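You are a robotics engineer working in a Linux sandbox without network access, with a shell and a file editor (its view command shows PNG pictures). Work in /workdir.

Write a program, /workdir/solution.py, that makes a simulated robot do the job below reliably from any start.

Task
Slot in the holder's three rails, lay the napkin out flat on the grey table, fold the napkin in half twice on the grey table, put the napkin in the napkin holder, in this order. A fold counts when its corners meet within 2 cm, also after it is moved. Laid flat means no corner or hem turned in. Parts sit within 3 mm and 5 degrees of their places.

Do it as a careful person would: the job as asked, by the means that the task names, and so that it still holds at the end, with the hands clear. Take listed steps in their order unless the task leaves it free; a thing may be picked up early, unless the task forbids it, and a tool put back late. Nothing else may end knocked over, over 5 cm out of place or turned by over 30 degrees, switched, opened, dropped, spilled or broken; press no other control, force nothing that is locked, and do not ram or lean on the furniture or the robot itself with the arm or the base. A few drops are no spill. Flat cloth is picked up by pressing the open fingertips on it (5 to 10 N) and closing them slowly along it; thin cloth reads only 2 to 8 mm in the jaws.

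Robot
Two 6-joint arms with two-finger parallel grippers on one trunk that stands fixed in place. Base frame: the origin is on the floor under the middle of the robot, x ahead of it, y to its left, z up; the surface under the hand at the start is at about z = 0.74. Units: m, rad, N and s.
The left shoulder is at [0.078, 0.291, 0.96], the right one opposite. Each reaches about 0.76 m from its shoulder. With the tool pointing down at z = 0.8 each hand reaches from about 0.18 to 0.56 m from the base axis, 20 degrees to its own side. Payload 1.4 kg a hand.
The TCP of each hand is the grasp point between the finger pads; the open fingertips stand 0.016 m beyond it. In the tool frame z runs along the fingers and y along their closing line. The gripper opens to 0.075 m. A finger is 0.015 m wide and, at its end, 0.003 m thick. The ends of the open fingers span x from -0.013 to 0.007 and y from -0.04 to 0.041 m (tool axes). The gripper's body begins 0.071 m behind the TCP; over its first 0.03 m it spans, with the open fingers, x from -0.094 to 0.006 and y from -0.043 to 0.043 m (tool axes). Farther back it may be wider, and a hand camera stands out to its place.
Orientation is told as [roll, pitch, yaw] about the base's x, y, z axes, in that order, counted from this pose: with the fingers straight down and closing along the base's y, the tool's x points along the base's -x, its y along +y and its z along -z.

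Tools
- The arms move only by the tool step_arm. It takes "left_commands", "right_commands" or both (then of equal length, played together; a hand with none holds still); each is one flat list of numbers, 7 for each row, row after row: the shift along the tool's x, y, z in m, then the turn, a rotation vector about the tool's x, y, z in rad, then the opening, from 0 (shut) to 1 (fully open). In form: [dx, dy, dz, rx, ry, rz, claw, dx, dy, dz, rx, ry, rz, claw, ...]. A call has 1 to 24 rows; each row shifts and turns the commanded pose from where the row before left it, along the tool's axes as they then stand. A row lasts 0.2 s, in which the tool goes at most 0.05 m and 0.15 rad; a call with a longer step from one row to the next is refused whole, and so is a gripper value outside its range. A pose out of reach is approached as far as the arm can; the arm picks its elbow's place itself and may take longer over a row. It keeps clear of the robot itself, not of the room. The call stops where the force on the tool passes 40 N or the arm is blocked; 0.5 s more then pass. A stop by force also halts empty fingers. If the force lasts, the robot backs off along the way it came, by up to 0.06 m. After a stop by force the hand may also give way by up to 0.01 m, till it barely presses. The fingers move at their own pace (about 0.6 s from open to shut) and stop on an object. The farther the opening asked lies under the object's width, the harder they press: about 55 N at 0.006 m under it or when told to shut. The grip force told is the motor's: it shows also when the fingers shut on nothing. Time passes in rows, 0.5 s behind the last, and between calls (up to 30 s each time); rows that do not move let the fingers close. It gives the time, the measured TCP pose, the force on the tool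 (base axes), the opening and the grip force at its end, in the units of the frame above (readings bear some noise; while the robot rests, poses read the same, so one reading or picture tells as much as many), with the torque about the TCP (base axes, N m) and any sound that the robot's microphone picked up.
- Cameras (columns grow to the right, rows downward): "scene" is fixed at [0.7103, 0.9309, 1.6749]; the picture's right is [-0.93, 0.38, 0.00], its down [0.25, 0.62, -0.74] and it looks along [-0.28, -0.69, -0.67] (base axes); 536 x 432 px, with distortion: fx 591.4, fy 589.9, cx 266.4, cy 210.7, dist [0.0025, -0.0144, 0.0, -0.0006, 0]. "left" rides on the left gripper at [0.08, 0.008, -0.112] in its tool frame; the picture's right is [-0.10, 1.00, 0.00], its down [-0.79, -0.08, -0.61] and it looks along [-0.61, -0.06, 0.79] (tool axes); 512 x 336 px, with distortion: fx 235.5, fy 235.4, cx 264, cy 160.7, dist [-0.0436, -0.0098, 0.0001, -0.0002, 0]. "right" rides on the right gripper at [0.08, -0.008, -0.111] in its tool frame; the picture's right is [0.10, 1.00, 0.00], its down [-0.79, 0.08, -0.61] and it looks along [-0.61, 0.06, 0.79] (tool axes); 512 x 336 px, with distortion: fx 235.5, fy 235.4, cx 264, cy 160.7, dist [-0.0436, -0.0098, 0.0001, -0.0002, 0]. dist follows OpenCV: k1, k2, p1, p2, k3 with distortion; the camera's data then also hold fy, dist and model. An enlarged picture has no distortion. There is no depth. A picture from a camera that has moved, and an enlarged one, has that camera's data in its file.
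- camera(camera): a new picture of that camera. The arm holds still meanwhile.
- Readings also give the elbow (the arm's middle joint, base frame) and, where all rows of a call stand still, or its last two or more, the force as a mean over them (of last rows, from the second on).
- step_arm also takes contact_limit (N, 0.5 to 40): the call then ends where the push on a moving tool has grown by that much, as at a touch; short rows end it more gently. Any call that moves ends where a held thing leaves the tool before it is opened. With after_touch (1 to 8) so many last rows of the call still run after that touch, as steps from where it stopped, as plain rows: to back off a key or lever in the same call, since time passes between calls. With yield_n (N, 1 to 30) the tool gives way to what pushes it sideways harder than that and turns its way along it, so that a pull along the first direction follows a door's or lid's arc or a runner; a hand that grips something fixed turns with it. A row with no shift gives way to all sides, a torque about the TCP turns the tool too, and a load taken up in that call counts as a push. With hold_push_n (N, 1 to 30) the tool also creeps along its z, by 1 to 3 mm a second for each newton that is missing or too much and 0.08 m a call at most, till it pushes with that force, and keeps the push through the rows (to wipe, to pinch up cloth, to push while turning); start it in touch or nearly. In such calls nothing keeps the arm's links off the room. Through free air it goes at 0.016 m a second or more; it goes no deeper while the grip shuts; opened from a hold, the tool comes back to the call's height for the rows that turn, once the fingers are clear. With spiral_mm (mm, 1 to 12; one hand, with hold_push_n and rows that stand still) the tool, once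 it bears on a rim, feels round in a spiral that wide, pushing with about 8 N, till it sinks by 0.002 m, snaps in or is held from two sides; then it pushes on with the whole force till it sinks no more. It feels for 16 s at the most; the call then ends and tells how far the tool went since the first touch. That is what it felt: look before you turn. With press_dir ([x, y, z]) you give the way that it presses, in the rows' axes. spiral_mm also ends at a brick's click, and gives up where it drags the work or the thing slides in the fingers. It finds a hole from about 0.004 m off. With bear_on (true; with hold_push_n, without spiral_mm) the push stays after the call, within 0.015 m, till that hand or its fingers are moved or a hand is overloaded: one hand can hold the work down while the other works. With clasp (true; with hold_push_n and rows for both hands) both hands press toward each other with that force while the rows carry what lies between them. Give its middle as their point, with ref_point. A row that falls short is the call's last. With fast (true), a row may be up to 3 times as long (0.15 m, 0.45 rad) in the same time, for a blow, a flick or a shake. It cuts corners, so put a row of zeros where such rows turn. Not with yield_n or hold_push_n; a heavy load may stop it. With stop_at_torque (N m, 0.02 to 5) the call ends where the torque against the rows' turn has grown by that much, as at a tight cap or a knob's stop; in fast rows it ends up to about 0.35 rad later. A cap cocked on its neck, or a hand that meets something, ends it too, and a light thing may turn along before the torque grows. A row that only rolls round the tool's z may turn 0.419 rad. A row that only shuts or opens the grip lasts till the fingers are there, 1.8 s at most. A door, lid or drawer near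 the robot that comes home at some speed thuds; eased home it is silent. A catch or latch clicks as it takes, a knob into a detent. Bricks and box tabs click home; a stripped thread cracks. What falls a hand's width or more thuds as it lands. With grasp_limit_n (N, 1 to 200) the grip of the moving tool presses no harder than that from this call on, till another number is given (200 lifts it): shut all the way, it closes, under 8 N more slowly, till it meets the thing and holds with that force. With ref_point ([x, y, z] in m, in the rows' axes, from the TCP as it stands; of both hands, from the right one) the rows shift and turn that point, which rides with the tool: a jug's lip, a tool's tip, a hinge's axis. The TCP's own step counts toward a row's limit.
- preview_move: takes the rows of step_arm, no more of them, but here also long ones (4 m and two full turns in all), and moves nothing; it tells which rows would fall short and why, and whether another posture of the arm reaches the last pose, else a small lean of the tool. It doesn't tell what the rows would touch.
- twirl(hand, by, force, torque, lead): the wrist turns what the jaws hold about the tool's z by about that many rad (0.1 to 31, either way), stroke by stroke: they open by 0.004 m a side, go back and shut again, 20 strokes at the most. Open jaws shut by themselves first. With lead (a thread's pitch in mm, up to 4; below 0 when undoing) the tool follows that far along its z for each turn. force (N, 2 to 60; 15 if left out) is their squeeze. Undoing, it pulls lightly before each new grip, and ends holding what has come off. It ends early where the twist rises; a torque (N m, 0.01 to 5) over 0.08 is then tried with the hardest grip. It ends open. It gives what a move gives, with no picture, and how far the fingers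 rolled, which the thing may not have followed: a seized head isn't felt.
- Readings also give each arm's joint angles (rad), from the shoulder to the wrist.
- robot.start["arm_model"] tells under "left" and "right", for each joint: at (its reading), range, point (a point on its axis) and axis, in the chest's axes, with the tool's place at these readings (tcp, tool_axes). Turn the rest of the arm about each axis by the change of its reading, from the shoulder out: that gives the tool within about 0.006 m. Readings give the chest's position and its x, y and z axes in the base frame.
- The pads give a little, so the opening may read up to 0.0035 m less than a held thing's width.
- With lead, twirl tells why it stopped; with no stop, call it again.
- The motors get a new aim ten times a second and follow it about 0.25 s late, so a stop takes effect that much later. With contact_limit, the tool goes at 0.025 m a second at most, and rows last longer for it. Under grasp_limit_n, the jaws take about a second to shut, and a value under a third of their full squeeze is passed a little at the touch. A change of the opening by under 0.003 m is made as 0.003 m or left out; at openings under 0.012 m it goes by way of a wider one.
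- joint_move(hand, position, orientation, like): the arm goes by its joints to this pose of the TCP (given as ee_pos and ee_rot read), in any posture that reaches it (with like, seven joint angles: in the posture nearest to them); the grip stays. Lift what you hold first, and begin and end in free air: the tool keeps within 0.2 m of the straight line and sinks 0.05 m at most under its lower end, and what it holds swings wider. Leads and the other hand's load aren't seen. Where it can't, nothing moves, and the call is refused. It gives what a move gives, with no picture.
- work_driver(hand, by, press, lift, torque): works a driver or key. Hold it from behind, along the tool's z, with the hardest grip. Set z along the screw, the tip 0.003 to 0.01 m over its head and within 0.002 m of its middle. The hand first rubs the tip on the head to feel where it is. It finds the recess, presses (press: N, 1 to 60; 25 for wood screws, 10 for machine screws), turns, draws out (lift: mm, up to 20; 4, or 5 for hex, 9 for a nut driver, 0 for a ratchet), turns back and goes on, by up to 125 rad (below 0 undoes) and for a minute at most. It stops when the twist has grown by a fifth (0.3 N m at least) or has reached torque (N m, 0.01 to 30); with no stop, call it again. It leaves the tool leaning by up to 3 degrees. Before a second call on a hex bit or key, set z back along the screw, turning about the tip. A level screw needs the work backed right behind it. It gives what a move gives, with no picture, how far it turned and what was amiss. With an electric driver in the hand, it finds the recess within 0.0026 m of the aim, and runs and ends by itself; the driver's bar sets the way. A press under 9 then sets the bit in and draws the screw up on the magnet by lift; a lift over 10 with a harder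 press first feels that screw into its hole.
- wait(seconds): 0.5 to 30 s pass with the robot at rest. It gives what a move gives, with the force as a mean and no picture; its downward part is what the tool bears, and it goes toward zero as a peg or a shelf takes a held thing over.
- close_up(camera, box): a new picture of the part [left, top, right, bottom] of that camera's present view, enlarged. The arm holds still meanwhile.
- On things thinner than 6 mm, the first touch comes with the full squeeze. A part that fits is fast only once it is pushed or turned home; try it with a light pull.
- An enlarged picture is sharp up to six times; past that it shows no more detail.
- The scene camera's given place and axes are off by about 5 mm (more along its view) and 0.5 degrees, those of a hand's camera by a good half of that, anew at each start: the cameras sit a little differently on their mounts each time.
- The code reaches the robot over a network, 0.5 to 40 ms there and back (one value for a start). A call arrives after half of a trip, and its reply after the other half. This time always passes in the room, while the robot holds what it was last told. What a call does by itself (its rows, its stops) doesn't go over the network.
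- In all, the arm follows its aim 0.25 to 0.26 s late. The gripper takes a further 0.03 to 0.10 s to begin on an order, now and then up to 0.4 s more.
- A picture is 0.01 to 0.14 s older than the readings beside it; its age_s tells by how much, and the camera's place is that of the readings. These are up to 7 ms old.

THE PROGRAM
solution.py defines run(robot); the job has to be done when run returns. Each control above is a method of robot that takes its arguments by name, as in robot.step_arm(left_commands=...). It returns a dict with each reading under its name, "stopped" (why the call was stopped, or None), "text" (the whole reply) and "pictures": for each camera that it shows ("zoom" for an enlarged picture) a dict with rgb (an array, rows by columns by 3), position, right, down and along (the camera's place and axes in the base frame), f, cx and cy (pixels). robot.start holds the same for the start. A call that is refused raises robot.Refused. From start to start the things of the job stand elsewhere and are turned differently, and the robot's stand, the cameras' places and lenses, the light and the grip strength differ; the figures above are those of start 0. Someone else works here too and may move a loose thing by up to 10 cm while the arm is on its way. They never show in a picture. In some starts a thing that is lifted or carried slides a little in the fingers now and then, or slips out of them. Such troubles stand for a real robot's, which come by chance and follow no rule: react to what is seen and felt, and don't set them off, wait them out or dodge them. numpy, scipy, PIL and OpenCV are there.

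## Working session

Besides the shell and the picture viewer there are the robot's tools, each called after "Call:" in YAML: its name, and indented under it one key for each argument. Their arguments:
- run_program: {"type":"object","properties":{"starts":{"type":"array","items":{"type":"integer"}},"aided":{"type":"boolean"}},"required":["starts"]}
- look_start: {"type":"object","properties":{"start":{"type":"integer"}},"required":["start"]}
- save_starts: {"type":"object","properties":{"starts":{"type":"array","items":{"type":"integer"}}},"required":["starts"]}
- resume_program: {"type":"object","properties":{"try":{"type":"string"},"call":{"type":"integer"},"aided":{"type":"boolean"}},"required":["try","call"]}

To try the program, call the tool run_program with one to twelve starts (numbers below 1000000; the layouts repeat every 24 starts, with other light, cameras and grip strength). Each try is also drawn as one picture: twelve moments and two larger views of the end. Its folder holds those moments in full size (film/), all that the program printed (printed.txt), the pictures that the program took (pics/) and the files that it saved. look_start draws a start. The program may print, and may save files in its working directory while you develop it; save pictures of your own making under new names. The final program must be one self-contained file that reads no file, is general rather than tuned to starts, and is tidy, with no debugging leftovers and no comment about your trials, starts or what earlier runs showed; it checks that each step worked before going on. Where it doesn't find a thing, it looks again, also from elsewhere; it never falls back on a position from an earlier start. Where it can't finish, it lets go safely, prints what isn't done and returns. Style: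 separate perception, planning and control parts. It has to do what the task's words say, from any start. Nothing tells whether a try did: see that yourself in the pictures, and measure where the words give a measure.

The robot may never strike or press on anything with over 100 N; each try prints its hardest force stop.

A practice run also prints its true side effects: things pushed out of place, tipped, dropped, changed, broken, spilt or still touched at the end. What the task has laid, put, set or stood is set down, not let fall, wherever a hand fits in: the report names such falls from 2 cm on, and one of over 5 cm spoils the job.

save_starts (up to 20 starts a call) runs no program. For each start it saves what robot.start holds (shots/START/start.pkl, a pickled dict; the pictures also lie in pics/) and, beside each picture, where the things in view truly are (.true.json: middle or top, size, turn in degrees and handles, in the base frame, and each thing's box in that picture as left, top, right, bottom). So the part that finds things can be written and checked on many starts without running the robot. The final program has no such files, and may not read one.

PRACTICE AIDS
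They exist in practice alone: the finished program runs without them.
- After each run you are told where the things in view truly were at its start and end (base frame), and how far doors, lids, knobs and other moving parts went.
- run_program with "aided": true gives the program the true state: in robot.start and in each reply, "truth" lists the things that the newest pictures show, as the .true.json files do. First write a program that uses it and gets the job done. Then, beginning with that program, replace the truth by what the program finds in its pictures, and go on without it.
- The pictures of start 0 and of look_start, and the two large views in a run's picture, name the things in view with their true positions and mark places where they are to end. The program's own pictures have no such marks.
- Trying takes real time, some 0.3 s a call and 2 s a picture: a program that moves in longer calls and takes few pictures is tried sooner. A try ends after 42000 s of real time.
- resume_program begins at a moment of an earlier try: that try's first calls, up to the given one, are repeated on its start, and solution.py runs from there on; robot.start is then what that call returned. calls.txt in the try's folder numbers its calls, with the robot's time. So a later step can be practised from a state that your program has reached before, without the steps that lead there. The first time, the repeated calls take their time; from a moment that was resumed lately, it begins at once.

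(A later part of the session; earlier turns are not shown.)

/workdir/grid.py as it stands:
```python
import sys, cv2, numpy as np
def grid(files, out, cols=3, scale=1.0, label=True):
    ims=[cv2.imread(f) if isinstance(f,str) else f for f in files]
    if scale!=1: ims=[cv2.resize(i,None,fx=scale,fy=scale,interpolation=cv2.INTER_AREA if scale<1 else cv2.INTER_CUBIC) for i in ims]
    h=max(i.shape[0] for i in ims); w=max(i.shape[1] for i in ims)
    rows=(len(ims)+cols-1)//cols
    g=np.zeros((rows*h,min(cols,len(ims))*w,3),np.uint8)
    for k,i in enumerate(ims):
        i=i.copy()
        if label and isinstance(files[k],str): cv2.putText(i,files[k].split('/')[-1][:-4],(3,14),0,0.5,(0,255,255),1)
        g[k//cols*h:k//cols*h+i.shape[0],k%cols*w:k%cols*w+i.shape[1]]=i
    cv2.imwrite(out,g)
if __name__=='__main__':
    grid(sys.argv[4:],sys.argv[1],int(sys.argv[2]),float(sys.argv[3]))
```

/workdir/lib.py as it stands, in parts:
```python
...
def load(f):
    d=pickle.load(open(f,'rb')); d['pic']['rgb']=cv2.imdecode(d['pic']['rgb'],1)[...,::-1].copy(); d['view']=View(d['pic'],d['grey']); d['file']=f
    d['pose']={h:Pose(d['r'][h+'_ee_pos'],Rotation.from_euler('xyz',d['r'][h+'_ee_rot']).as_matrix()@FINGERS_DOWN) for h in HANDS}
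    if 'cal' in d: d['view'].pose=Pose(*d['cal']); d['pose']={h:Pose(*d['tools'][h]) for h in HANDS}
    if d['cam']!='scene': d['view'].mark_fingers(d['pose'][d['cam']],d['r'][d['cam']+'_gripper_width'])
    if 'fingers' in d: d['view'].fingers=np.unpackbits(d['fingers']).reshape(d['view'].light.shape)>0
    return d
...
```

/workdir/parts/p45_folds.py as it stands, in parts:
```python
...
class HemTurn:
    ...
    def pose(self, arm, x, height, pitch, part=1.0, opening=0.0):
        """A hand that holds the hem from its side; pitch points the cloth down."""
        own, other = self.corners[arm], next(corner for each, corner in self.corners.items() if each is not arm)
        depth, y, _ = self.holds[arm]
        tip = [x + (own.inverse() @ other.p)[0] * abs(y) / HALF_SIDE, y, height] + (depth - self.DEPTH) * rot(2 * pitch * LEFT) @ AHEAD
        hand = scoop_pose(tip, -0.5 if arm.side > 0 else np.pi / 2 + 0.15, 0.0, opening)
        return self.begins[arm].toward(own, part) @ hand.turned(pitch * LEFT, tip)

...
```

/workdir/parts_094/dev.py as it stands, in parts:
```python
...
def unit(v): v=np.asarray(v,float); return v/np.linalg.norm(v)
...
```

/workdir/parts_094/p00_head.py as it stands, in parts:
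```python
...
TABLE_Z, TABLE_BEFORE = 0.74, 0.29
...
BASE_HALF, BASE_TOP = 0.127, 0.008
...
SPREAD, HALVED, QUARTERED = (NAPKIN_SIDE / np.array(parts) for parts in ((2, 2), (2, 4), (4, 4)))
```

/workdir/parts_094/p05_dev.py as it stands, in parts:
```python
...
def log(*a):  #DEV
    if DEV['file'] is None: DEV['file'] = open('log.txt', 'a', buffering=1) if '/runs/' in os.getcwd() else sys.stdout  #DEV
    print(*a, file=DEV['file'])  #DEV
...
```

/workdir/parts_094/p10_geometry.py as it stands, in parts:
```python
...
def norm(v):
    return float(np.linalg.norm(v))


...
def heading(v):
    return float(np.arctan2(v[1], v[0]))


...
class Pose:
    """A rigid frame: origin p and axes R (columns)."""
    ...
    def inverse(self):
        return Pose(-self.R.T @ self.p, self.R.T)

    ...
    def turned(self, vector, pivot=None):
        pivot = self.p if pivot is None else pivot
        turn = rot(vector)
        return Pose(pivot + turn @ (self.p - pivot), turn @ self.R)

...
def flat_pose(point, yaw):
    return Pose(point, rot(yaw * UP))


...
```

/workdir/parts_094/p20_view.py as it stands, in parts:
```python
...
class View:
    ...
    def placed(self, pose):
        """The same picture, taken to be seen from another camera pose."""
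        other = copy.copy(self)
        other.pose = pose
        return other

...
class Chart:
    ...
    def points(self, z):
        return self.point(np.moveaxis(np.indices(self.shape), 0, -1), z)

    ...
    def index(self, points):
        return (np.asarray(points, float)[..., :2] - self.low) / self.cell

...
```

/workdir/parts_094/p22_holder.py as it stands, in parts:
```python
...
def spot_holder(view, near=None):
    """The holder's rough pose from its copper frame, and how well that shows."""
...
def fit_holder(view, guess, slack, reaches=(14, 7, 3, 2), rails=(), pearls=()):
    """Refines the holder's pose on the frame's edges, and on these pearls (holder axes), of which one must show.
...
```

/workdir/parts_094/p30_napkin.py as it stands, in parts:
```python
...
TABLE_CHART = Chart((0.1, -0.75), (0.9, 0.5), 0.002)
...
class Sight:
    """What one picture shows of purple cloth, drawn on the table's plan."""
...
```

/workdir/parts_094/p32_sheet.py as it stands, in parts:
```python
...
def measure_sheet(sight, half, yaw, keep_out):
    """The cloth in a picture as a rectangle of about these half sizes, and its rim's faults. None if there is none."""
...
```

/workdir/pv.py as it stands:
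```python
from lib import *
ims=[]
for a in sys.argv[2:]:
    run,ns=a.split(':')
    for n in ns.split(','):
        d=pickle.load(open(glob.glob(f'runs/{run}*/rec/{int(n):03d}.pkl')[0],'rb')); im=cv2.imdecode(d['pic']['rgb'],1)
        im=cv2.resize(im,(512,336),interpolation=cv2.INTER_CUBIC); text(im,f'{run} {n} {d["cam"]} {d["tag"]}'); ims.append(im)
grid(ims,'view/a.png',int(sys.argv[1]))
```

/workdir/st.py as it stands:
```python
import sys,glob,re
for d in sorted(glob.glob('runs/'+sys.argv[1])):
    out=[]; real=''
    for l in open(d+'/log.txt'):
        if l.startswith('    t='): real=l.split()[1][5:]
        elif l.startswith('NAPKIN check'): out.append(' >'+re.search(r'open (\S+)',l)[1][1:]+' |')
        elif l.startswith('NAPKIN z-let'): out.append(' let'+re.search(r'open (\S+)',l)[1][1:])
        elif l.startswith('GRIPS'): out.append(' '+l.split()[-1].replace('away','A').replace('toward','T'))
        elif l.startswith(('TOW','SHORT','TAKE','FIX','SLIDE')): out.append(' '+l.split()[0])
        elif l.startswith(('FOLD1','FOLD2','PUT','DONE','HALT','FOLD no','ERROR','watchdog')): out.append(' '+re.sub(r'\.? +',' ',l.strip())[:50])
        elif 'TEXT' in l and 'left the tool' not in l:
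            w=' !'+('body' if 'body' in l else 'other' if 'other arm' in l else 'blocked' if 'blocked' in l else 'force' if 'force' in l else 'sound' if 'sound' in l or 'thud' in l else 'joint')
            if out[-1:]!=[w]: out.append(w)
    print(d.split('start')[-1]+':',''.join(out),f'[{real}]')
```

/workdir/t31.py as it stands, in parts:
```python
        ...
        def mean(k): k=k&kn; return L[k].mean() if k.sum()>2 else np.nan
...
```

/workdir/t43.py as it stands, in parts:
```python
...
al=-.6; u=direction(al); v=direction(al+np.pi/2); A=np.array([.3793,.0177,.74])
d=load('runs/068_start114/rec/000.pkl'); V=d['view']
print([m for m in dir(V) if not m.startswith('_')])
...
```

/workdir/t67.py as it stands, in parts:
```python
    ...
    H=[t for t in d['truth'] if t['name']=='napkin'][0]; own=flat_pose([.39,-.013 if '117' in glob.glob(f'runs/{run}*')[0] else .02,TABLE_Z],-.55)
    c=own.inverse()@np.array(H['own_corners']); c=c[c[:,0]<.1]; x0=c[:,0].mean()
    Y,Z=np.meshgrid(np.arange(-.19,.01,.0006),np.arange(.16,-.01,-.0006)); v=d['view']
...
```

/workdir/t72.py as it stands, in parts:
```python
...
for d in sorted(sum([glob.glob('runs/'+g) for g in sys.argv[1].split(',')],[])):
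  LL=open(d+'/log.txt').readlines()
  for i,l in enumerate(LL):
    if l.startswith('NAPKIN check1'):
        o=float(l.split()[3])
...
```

```bash
cd /workdir && cat > t75.py <<'E'
from lib import *
import re
for run in sorted(sum([glob.glob('runs/'+g) for g in sys.argv[1].split(',')],[])):
    LL=open(run+'/log.txt').readlines()
    cal=[i for i,l in enumerate(LL) if l.startswith('CAL')]
    if not cal: continue
    st=[float(x) for x in LL[cal[0]][5:].replace(']','').split()[:3]]; H=flat_pose([st[0]/1e3,st[1]/1e3,TABLE_Z],st[2]/1e3)
    d=load(run+'/rec/000.pkl'); v=d['view']; g,sc=spot_holder(v,H)
    seen,agree,_=fit_holder(v,g,np.r_[[.02]*3,[.009]*3],reaches=(4,3,2)); fix=H@seen.inverse()
    # turn-only fix
    a,b=unit(g.p-v.pose.p),unit(H.p-v.pose.p); fix2=Pose().turned(np.cross(unit(seen.p-v.pose.p),b),v.pose.p)
    best=None
    for i,l in enumerate(LL):
        if l.startswith('NAPKIN check1'):
            o=float(l.split()[3]); p=[x for x in LL[max(0,i-3):i] if x.startswith('  pic')]
            if p and (best is None or o>best[0]): best=(o,int(p[-1].split()[1]))
    if not best or best[0]<.94: continue
    d=load(run+f'/rec/{best[1]:03d}.pkl'); c=np.array([t for t in d['truth'] if t['name']=='napkin'][0]['own_corners']); out=''
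    keep=TABLE_CHART.points(TABLE_Z)[...,1]>H.p[1]+BASE_HALF
    for f in (Pose(),fix,fix2):
        m=measure_sheet(Sight(d['view'].placed(f@d['view'].pose),TABLE_Z+.002),SPREAD,0,keep)
        out+=' | '+(f'{((m[0].frame.p-c.mean(0))[:2]*1000).round()} {(m[0].half*2000).round()}' if m else 'None')
    print(run[5:],best[0],'el',round(np.degrees(np.arcsin(-b[2]))),'az',round(np.degrees(heading(-b))),f'sc {sc:.2f} ag {agree} dr {1000*(norm(seen.p-v.pose.p)-norm(H.p-v.pose.p)):.0f}',out,(np.linalg.norm(c-np.roll(c,1,0),axis=1)*1000).round())
E
python t75.py '043*,044*,050*,061*' | sed 's/  */ /g'
```

```text
043_start1002 0.94 el 52 az -69 sc 0.60 ag 245 dr 2 | [ 2. -0.] [309. 335.] | [ 9. -4.] [310. 335.] | [ 5. -2.] [308. 334.] [304. 310. 314. 334.]
043_start25 1.0 el 34 az -85 sc 0.56 ag 266 dr -7 | [-4. 1.] [333. 331.] | [5. 7.] [334. 331.] | [-4. 5.] [334. 334.] [326. 331. 336. 330.]
043_start50 0.98 el 48 az 69 sc 0.47 ag 182 dr 7 | [ 7. 25.] [315. 323.] | [-7. 2.] [322. 333.] | [-6. 1.] [321. 334.] [336. 321. 332. 333.]
043_start79 0.94 el 50 az 77 sc 0.58 ag 192 dr -1 | [-11. -0.] [316. 334.] | [-8. 3.] [316. 334.] | [-8. 5.] [315. 331.] [296. 333. 299. 331.]
043_start92 0.94 el 71 az 42 sc 0.64 ag 284 dr -5 | [-11. -4.] [311. 335.] | [-4. -1.] [309. 335.] | [-1. -0.] [309. 334.] [322. 334. 304. 333.]
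044_start1038 0.98 el 70 az 36 sc 0.62 ag 258 dr 8 | [3. 5.] [328. 326.] | [ 5. -0.] [331. 329.] | [6. 2.] [328. 327.] [337. 325. 330. 324.]
044_start50 0.98 el 48 az 69 sc 0.47 ag 182 dr 6 | [15. 29.] [318. 320.] | [-1. 5.] [325. 329.] | [-0. 2.] [325. 331.] [316. 334. 334. 327.]
044_start79 1.0 el 50 az 77 sc 0.56 ag 192 dr -2 | [-5. -1.] [331. 336.] | [-17. 0.] [330. 337.] | [-5. 3.] [330. 335.] [332. 337. 332. 331.]
044_start92 0.94 el 71 az 42 sc 0.64 ag 283 dr -5 | [ 5. -1.] [326. 333.] | [14. 2.] [323. 333.] | [14. 3.] [324. 331.] [299. 327. 321. 323.]
050_start100 0.98 el 32 az -83 sc 0.56 ag 258 dr 13 | [-12. 9.] [331. 335.] | [-2. 4.] [334. 337.] | [-3. 7.] [330. 334.] [334. 322. 333. 333.]
050_start101 0.98 el 50 az -80 sc 0.62 ag 256 dr 7 | [-4. -4.] [326. 329.] | [5. 2.] [330. 333.] | [1. 5.] [326. 331.] [329. 332. 329. 322.]
050_start103 0.95 el 70 az 28 sc 0.51 ag 200 dr 7 | [2. 3.] [322. 329.] | [16. 13.] [323. 330.] | [ 8. 20.] [318. 323.] [332. 330. 297. 329.]
050_start104 0.96 el 53 az 58 sc 0.42 ag 183 dr 0 | [-13. -5.] [332. 333.] | [6. 1.] [328. 335.] | [ 8. 11.] [323. 324.] [325. 327. 333. 328.]
050_start105 0.97 el 54 az 69 sc 0.45 ag 160 dr 1 | [-12. -5.] [326. 332.] | [10. 3.] [324. 331.] | [ 8. 11.] [318. 324.] [335. 338. 318. 323.]
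050_start106 0.98 el 58 az 52 sc 0.55 ag 218 dr 8 | [3. 4.] [327. 327.] | [7. 0.] [331. 336.] | [-2. 11.] [326. 325.] [327. 325. 326. 325.]
050_start107 0.95 el 53 az -67 sc 0.59 ag 233 dr 9 | [-3. -5.] [317. 327.] | [ 6. -0.] [319. 330.] | [8. 3.] [314. 326.] [324. 307. 304. 331.]
050_start110 0.96 el 34 az -81 sc 0.52 ag 267 dr -10 | [ 2. 10.] [324. 339.] | [17. 6.] [322. 333.] | [3. 3.] [323. 336.] [329. 328. 310. 331.]
061_start112 0.97 el 68 az 30 sc 0.56 ag 229 dr 2 | [2. 6.] [326. 328.] | [0. 7.] [326. 330.] | [7. 8.] [325. 327.] [317. 332. 320. 311.]
061_start113 0.99 el 44 az 128 sc 0.51 ag 131 dr -0 | None | None | None [331. 335. 320. 338.]
061_start114 0.99 el 38 az -73 sc 0.61 ag 264 dr 6 | [-6. 3.] [329. 331.] | [7. 1.] [331. 332.] | [1. 4.] [328. 331.] [334. 336. 334. 325.]
061_start115 0.96 el 33 az -86 sc 0.58 ag 264 dr -4 | [ 5. -8.] [318. 332.] | [15. -3.] [319. 333.] | [10. -3.] [316. 334.] [334. 307. 330. 331.]
061_start116 0.98 el 59 az 88 sc 0.58 ag 212 dr 3 | [ -3. -14.] [331. 337.] | [-4. -4.] [331. 335.] | [-0. -2.] [328. 332.] [328. 335. 331. 326.]
061_start117 0.99 el 60 az -59 sc 0.52 ag 208 dr 4 | [ 1. -7.] [333. 332.] | [ 2. -4.] [332. 332.] | [ 9. -5.] [331. 331.] [331. 332. 334. 334.]
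061_start118 0.99 el 52 az -84 sc 0.57 ag 259 dr -4 | [ 3. -4.] [330. 338.] | [ 6. -0.] [331. 337.] | [ 7. -3.] [330. 338.] [323. 333. 335. 335.]
061_start121 0.95 el 41 az -85 sc 0.61 ag 280 dr -3 | [3. 0.] [317. 329.] | [7. 6.] [319. 331.] | [-1. 6.] [319. 332.] [334. 322. 324. 319.]
061_start122 0.98 el 54 az -83 sc 0.55 ag 239 dr 1 | [ 9. -4.] [329. 331.] | [-1. -1.] [331. 332.] | [ 1. -2.] [331. 332.] [330. 336. 333. 315.]
061_start123 0.97 el 71 az 25 sc 0.52 ag 208 dr -4 | [ 1. 13.] [322. 331.] | [-1. 7.] [322. 330.] | [-6. 3.] [325. 335.] [321. 334. 324. 333.]
```

```bash
cd /workdir && python pv.py 4 050_start101:73 050_start104:75 050_start105:139 050_start106:175 061_start122:147,169 050_start100:76,192 050_start110:117,158 061_start112:150 061_start116:69 061_start121:172 050_start103:211 050_start107:186 044_start1038:66
```

```text
(no output)
```

View /workdir/view/a.png

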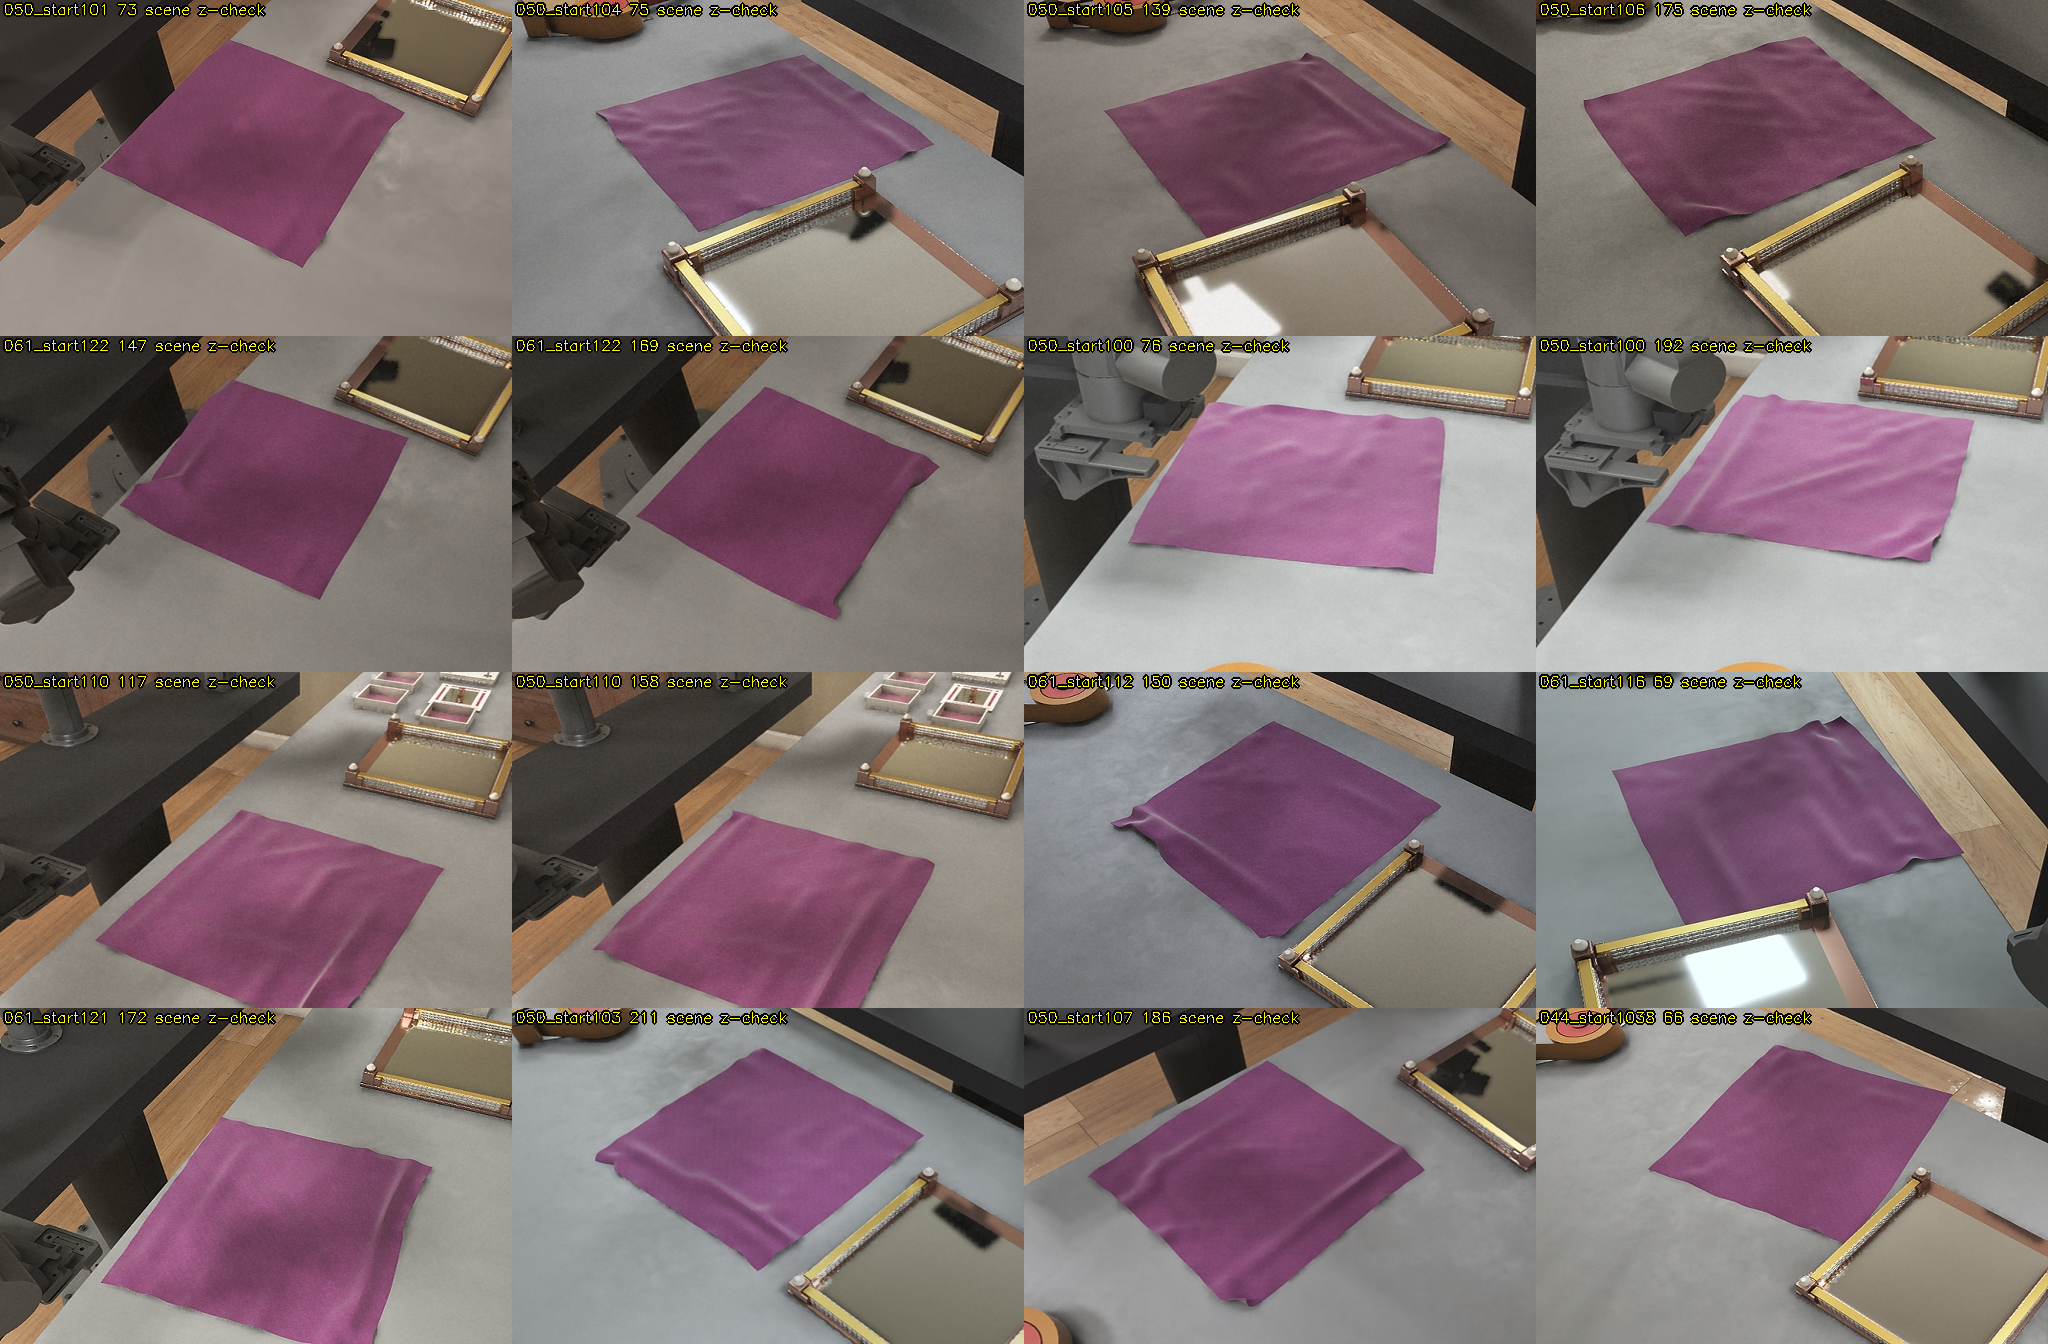

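```bash
cd /workdir && awk '/^NAPKIN check1/{n++} n>=8 && n<=9' runs/061_start112/log.txt | grep -v " r n=" | cut -c1-60 | head -120; cat parts/p76* | sed -n '1,90p'
```

```text
NAPKIN check1 open 0.84 top 0.769 [[275, 53, 744], [258, -27
SHEET [ 402. -117.] -0.01 [274. 331.] corners [ 4.  5. 22.  
    t=487.4 real=915 l n=15 tip=[399.2  29.4 956.2] miss=[ 2
  pic 118 left survey7
  pic 119 right survey7
CHECKPOINT round_360 call 360
AREA 0.87
  hems [(np.float64(-1.2), [0.27, 0.05], [0.25, -0.29]), (np
GRIPS [([0.274, 0.053], 1.9, 0.0), ([0.249, -0.288], 0.9, 0.
    t=489.9 real=917 l n=9 tip=[320.3  35.9 817.4] miss=[-0.
  pic 120 left hover
  re-aim left [ 0. -3.  0.] 1.9 -> 1.7
  pic 121 right hover
  re-aim right [4. 4. 0.] 0.9 -> 0.9
    t=491.3 real=919 l n=4 tip=[319.2  28.7 754.4] miss=[-1.
    t=492.7 real=920 l n=1 tip=[316.8  29.6 752.3] miss=[ 1.
    t=493.6 real=920 l n=1 tip=[318.1  26.9 755.1] miss=[-0.
    t=495.6 real=924 l n=5 tip=[318.6  26.5 741. ] miss=[-0.
  slips {'left': np.float64(0.6), 'right': np.float64(1.8)}
    t=498.1 real=929 l n=7 tip=[316.7  26.4 740.4] miss=[1.8
  pressed left [-1.8 -0.1 -0.6] tilt -0.4
  cal chi 0.1 err [0.6]
  pressed right [0.2 1.1 0.2] tilt 0.2
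  cal chi 0.0 err [0.1]
    t=507.0 real=950 l n=10 tip=[318.7  26.1 740.8] miss=[-1
    t=508.2 real=952 l n=3 tip=[318.9  27.6 750.9] miss=[-2.
  widths {'left': 0.0024, 'right': 0.0019} 0.068
    t=511.4 real=962 l n=13 tip=[ 285.    15.4 1060.1] miss=
    t=512.1 real=964 l n=1 tip=[ 285.5   20.4 1059.4] miss=[
  stretch 0.305 reached 0.302 0.0024 0.0019
    t=512.8 real=966 l n=1 tip=[ 288.3   20.8 1059.6] miss=[
  stretch 0.320 reached 0.304 0.0024 0.0019
  pic 122 scene z-hang
NAPKIN z-hang open 0.08 top 1.083 [[274, 36, 1042], [287, -2
HANG span 0.300 yaws [-1.5   1.55]
    t=518.2 real=981 l n=24 tip=[468.7  23.2 783. ] miss=[ 2
    t=519.4 real=984 l n=3 tip=[497.7  19.5 752.6] miss=[ 0.
  let go [False, False]
    t=520.5 real=986 l n=3 tip=[498.9  19.7 753.7] miss=[-0.
    t=522.0 real=988 l n=5 tip=[485.3  31.6 827.2] miss=[-2.
    t=525.5 real=990 l n=15 tip=[288.7 418.4 941.6] miss=[ 1
  pic 123 scene z-check
NAPKIN check1 open 0.81 top 0.765 [[490, 41, 741], [504, -29
SHEET [ 405. -128.] 0.07 [270. 330.] corners [ 9.  2.  6. 15
    t=529.3 real=992 l n=15 tip=[399.6  29.6 955.3] miss=[1.
  pic 124 left survey8
  pic 125 right survey8
CHECKPOINT round_384 call 384
AREA 0.84
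  hems [(np.float64(0.7), [0.28, 0.02], [0.27, -0.31]), (np.
GRIPS [([0.278, 0.021], 2.9, 0.0), ([0.274, -0.311], 1.2, 0.
    t=531.8 real=994 l n=9 tip=[313.1  -3.5 817.4] miss=[-1.
  pic 126 left hover
  re-aim left [ 2. -3.  0.] 2.9 -> 3.3
  pic 127 right hover
  re-aim right [3. 4. 0.] 1.2 -> 1.4
    t=533.7 real=997 l n=4 tip=[320.9   3.3 753.5] miss=[-3.
    t=534.4 real=997 l n=1 tip=[319.2   4.4 753.6] miss=[-1.
    t=535.1 real=998 l n=1 tip=[315.7   4.  753.8] miss=[ 1.
    t=535.8 real=1000 l n=1 tip=[316.1   3.  753.6] miss=[ 1
    t=537.3 real=1003 l n=5 tip=[319.5   3.4 741.1] miss=[-2
  slips {'left': np.float64(2.2), 'right': np.float64(3.0)}
    t=539.3 real=1007 l n=7 tip=[318.6   3.2 740.2] miss=[1.
  pressed left [-1.  -0.2 -0.9] tilt -0.5
  pressed right [-0.7  0.9  0. ] tilt 0.4
  cal chi 0.0 err [0.2]
    t=543.2 real=1019 l n=10 tip=[320.6   3.3 740.4] miss=[-
    t=544.3 real=1023 l n=3 tip=[320.7   4.4 748.7] miss=[-2
  widths {'left': 0.0024, 'right': 0.0024} 0.068
    t=549.3 real=1038 l n=21 tip=[ 574.3    8.5 1074.3] miss
    t=550.0 real=1041 l n=1 tip=[ 573.1   11.2 1073.7] miss=
  stretch 0.295 reached 0.278 0.0024 0.0024
  pic 128 scene z-hang
NAPKIN z-hang open 0.1 top 1.096 [[606, 48, 841], [586, -259
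HANG span 0.274 yaws [-1.57  1.59]
    t=555.4 real=1063 l n=24 tip=[362.7  13.8 792.7] miss=[-
    t=556.7 real=1069 l n=4 tip=[322.5   9.9 750.6] miss=[-0
  let go [False, False]
    t=557.9 real=1072 l n=3 tip=[318.7  10.7 752.3] miss=[ 3
    t=559.4 real=1075 l n=5 tip=[336.2  14.9 822.6] miss=[ 0
    t=562.9 real=1077 l n=15 tip=[290.3 420.5 941.8] miss=[-
  pic 129 scene z-check


# =============================================================================
# The job: the rails
# =============================================================================

class RailFitter:
    """Takes the rails from the table with the left hand and slots them into the holder."""

    ON_TABLE = np.array([0.015, 0.01, 0.002, 0.005, 0.005, 0.05])
    IN_HAND = np.array([0.008, 0.002, 0.001, 0.003, 0.005, 0.005])
    HOLDER_NEAR = np.array([0.008, 0.008, 0.002, 0.008, 0.008, 0.015])
    PITCH = 0.14

    def __init__(self, bench):
        self.bench, self.rig, self.arm = bench, bench.rig, bench.rig.left
        self.views, self.others = [], []

    def fit_all(self):
        for _ in range(14):
            empty = self.inspect()
            if not empty:
                return
            rail, half = self.find_loose()
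            self.others = [other for other in self.others if not same_rail(rail, other)]
            if half is LYING_HALF:
                self.stand_up(rail)
            elif self.pick(rail, RAIL_GRIP, RAIL_HALF):
                if self.on_holder(rail):
                    self.set_down(self.arm)
                else:
                    self.insert(empty[0])
        raise Halt("the rails are not all slotted in")

    def on_holder(self, rail):
        return np.abs(self.bench.holder.inverse() @ rail.p)[:2].max() < BASE_HALF + 0.008

    def inspect(self):
        """Looks at the holder. Gives the slots that hold no rail."""
        DEV['tag'] = 'inspect'  #DEV
        sights, votes = [], np.zeros(len(SLOTS), int)
        for yaw in (-1.45, 0.0, -0.75):
            if len(sights) < 2 or 1 in votes:
                sights.append(self.bench.look_at_holder(self.arm, yaw))
                votes += [is_seated(sights[-1][0], sights[-1][1] @ slot.place) for slot in SLOTS]
        self.views = [view for view, _ in sights]
        self.bench.slotted = [slot.place for slot, count in zip(SLOTS, votes) if count >= 2]
        log('INSPECT', *[(np.array([rail_offsets(view, seen @ slot.place) for slot in SLOTS]) * 1000).round(1).tolist() for view, seen in sights], 'seated', len(self.bench.slotted), 'TRUE', rails_truth())  #DEV
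        return [slot for slot in SLOTS if slot.place not in self.bench.slotted]

    def rails_in(self, view, half, on_holder):
        """Scores and poses of the rails that show on the holder or on the table, other than those that are slotted in."""
        holder = self.bench.holder
        floor = TABLE_Z + on_holder * (BASE_TOP + 0.005 * (half is RAIL_HALF))
        return [(score, rail) for score, rail in spot_rails(view, holder.p - [0.1, 0.0, 0.0], floor, half)
                if self.on_holder(rail) == on_holder
                and not any(hidden_by(holder @ place, RAIL_HALF + 0.012, view.pose.p, rail.p[None] + half * UP)[0]
                            for place in self.bench.slotted)
                and (half is LYING_HALF or fit_rail(view, rail, self.ON_TABLE) is not None)]

    def find_loose(self):
        """The rail to take next, and its half sizes as it stands or lies. Those that are astray come first."""
        bench, arm = self.bench, self.arm
        strays, doubted = [rail for view in self.views for _, rail in self.rails_in(view, RAIL_HALF, True)], []
        for shift in ((-0.2, 0.06, 0.0), (-0.2, -0.1, 0.0), (-0.1, -0.22, 0.0), (0.02, -0.1, 0.0), (-0.12, 0.18, 0.0)):
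            DEV['tag'] = 'rails'  #DEV
            pose = view_pose(arm, bench.holder.p + shift, -np.pi / 2, 0.33, 0.45)
            if pose is None:
                continue
            bench.travel({arm: pose}, JAW_TRAVEL)
            self.views.append(self.rig.look(arm.name))
            self.others = [rail for _, rail in self.rails_in(self.views[-1], RAIL_HALF, False)]
            log('RAILS', [(r.p[:2].round(3).tolist(), round(np.degrees(r.yaw))) for r in self.others], 'strays', len(strays))  #DEV
            lying = []
            if len(self.others) + len(bench.slotted) < len(SLOTS):
                lying = sorted((sighting for view in self.views for on_holder in (True, False)
                                for sighting in self.rails_in(view, LYING_HALF, on_holder)), key=lambda sighting: -sighting[0])
                log('LYING', [(r.p[:2].round(3).tolist(), round(np.degrees(r.yaw)), round(float(s), 2)) for s, r in lying])  #DEV
            for rail in strays + [rail for _, rail in lying[:4]] + sorted(self.others, key=lambda rail: -rail.p[0]):
                if not any(same_rail(rail, other) for other in doubted):
                    found = self.examine(rail)
                    if found is not None:
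                        return found
                    doubted.append(rail)
        raise Halt("a rail was not found")

    def examine(self, rail):
        """Looks down along a rail that was spotted. Gives its pose and half sizes, or None if there is none to take."""
        arm = self.arm
        DEV['tag'] = 'examine'  #DEV
```

```bash
cd /workdir && python st.py '043_start1038' | cut -c1-900; for r in runs/039* runs/043* runs/044* runs/050* runs/061*; do grep -n "^NAPKIN check" $r/log.txt | python -c "
import sys,re,numpy as np
p=None
for l in sys.stdin:
    c=np.array(eval(l[l.index('[['):l.index(']]')+2])); top=float(l.split()[5])
    if top>.8 or c[:,1].mean()>60 or c[:,1].mean()<-380 or c[:,2].min()<700: print('$r',l[:130].strip())
"; done; grep -L "watchdog" runs/04[34]*/log.txt runs/050*/log.txt runs/061*/log.txt | while read f; do echo $f $(grep -h "HALT\|ERROR\|DONE" $f | cut -c1-80); done
```

```text
1038:  >.32 | T18 >.74 | T6 >.81 | A6:0.9b >.87 | T18 >.71 | A18:0.9 let.79 >.84 | T18 >.78 | T18 >.57 | A18:0.9 !other >.73 | T18 >.76 | A18:0.5 let.67 >.39 | HALT the napkin was not found [995]
runs/039_start30 299:NAPKIN check1 open 0.32 top 0.804 [[470, -215, 741], [519, -275, 741], [443, -365, 741], [340, -149, 742]] sides [146.  77. 11
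runs/039_start67 219:NAPKIN check1 open 0.33 top 0.802 [[485, -120, 741], [543, -170, 750], [474, -262, 741], [365, -45, 741]] sides [142.  77. 115
runs/043_start1038 213:NAPKIN check1 open 0.32 top 0.804 [[470, -215, 741], [519, -275, 741], [443, -365, 741], [340, -149, 742]] sides [146.  77. 11
runs/043_start1038 860:NAPKIN check1 open 0.39 top 0.957 [[402, 389, 748], [458, 255, 741], [297, 352, 750], [266, 414, 880]] sides [191. 145. 188. 1
runs/043_start67 217:NAPKIN check1 open 0.33 top 0.802 [[485, -120, 741], [543, -170, 750], [474, -262, 741], [365, -45, 741]] sides [142.  77. 115
runs/044_start1038 212:NAPKIN check1 open 0.32 top 0.804 [[470, -215, 741], [519, -275, 741], [443, -365, 741], [340, -149, 742]] sides [146.  77. 11
runs/044_start67 308:NAPKIN check1 open 0.33 top 0.802 [[485, -120, 741], [543, -170, 750], [474, -262, 741], [365, -45, 741]] sides [142.  77. 115
runs/044_start79 681:NAPKIN check4 open 0.26 top 0.782 [[510, 146, 750], [440, 139, 749], [509, 130, 749], [507, 152, 750]] sides [ 7. 70. 70. 22.]
runs/050_start100 211:NAPKIN check1 open 0.3 top 0.807 [[457, -169, 741], [469, -222, 790], [443, -327, 741], [331, -130, 741]] sides [132.  73. 119
runs/050_start101 214:NAPKIN check1 open 0.3 top 0.808 [[538, -168, 741], [608, -231, 743], [516, -357, 741], [448, -176, 741]] sides [ 90.  94. 156
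runs/050_start101 644:NAPKIN check4 open 0.24 top 0.782 [[612, 121, 753], [606, 112, 749], [614, 175, 749], [597, 124, 751]] sides [15. 12. 64. 54.]
runs/050_start102 220:NAPKIN check1 open 0.32 top 0.804 [[470, -215, 741], [519, -275, 741], [443, -365, 741], [340, -149, 742]] sides [146.  77. 11
runs/050_start104 218:NAPKIN check1 open 0.33 top 0.807 [[462, -139, 741], [539, -176, 741], [497, -276, 741], [325, -155, 741]] sides [138.  85. 10
runs/050_start104 667:NAPKIN check1 open 0.18 top 0.801 [[478, -95, 741], [452, -149, 741], [440, -145, 741], [473, -116, 741]] sides [22. 60. 13. 4
runs/050_start104 923:NAPKIN check1 open 0.18 top 0.805 [[323, -31, 742], [269, -203, 744], [309, -315, 741], [337, -55, 741]] sides [ 28. 180. 119.
runs/050_start106 615:NAPKIN check1 open 0.24 top 0.804 [[434, -429, 763], [384, -252, 755], [395, -153, 746], [404, -303, 741]] sides [131. 184. 10
runs/050_start107 239:NAPKIN check1 open 0.27 top 0.804 [[479, -82, 741], [528, -141, 742], [477, -198, 742], [338, -49, 741]] sides [145.  77.  76.
runs/050_start109 215:NAPKIN check1 open 0.33 top 0.807 [[535, -216, 741], [566, -258, 759], [491, -382, 741], [373, -174, 741]] sides [167.  55. 14
runs/050_start109 669:NAPKIN check1 open 0.18 top 0.806 [[516, -344, 763], [456, -353, 769], [434, -191, 749], [443, -280, 797]] sides [103.  61. 16
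runs/050_start109 977:NAPKIN check1 open 0.15 top 0.807 [[428, -266, 742], [420, -341, 758], [354, -362, 741], [356, -300, 753]] sides [80. 77. 71.
runs/050_start110 456:NAPKIN check1 open 0.36 top 0.801 [[500, -66, 741], [461, -234, 762], [294, -184, 755], [287, -76, 741]] sides [213. 174. 174.
runs/050_start111 241:NAPKIN check1 open 0.3 top 0.809 [[488, -161, 741], [555, -208, 741], [455, -322, 741], [350, -160, 741]] sides [138.  82. 152
runs/061_start115 223:NAPKIN check1 open 0.33 top 0.802 [[485, -120, 741], [543, -170, 750], [474, -262, 741], [365, -45, 741]] sides [142.  77. 115
runs/061_start121 281:NAPKIN check1 open 0.22 top 0.807 [[486, 2, 741], [390, -61, 749], [549, -250, 741], [460, -48, 741]] sides [ 56. 115. 247. 22
runs/061_start121 302:NAPKIN check1 open 0.23 top 0.801 [[549, 45, 741], [431, 25, 749], [472, -208, 741], [502, 16, 741]] sides [ 55. 120. 237. 226
runs/043_start1002/log.txt HALT the napkin is not laid out flat
runs/043_start1038/log.txt HALT the napkin was not found
runs/043_start25/log.txt HALT the napkin is not laid out flat
runs/043_start40/log.txt HALT the napkin is not laid out flat
runs/043_start45/log.txt HALT the napkin is not laid out flat
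runs/043_start50/log.txt HALT the napkin is not laid out flat
runs/043_start58/log.txt HALT a rail was not found
runs/043_start62/log.txt HALT the napkin is not laid out flat
runs/043_start67/log.txt HALT the napkin is not laid out flat
runs/043_start72/log.txt HALT the napkin is not laid out flat
runs/043_start79/log.txt HALT the napkin is not laid out flat
runs/043_start92/log.txt HALT the napkin is not laid out flat
runs/044_start1002/log.txt HALT the napkin is not laid out flat
runs/044_start1038/log.txt DONE True
runs/044_start25/log.txt HALT the napkin is not laid out flat
runs/044_start40/log.txt HALT the napkin is not laid out flat
runs/044_start45/log.txt HALT the napkin is not laid out flat
runs/044_start50/log.txt HALT the napkin is not laid out flat
runs/044_start67/log.txt HALT the napkin is not laid out flat
runs/044_start72/log.txt HALT the napkin is not laid out flat
runs/044_start79/log.txt DONE True
runs/044_start92/log.txt HALT the napkin is not laid out flat
runs/050_start101/log.txt DONE False
```

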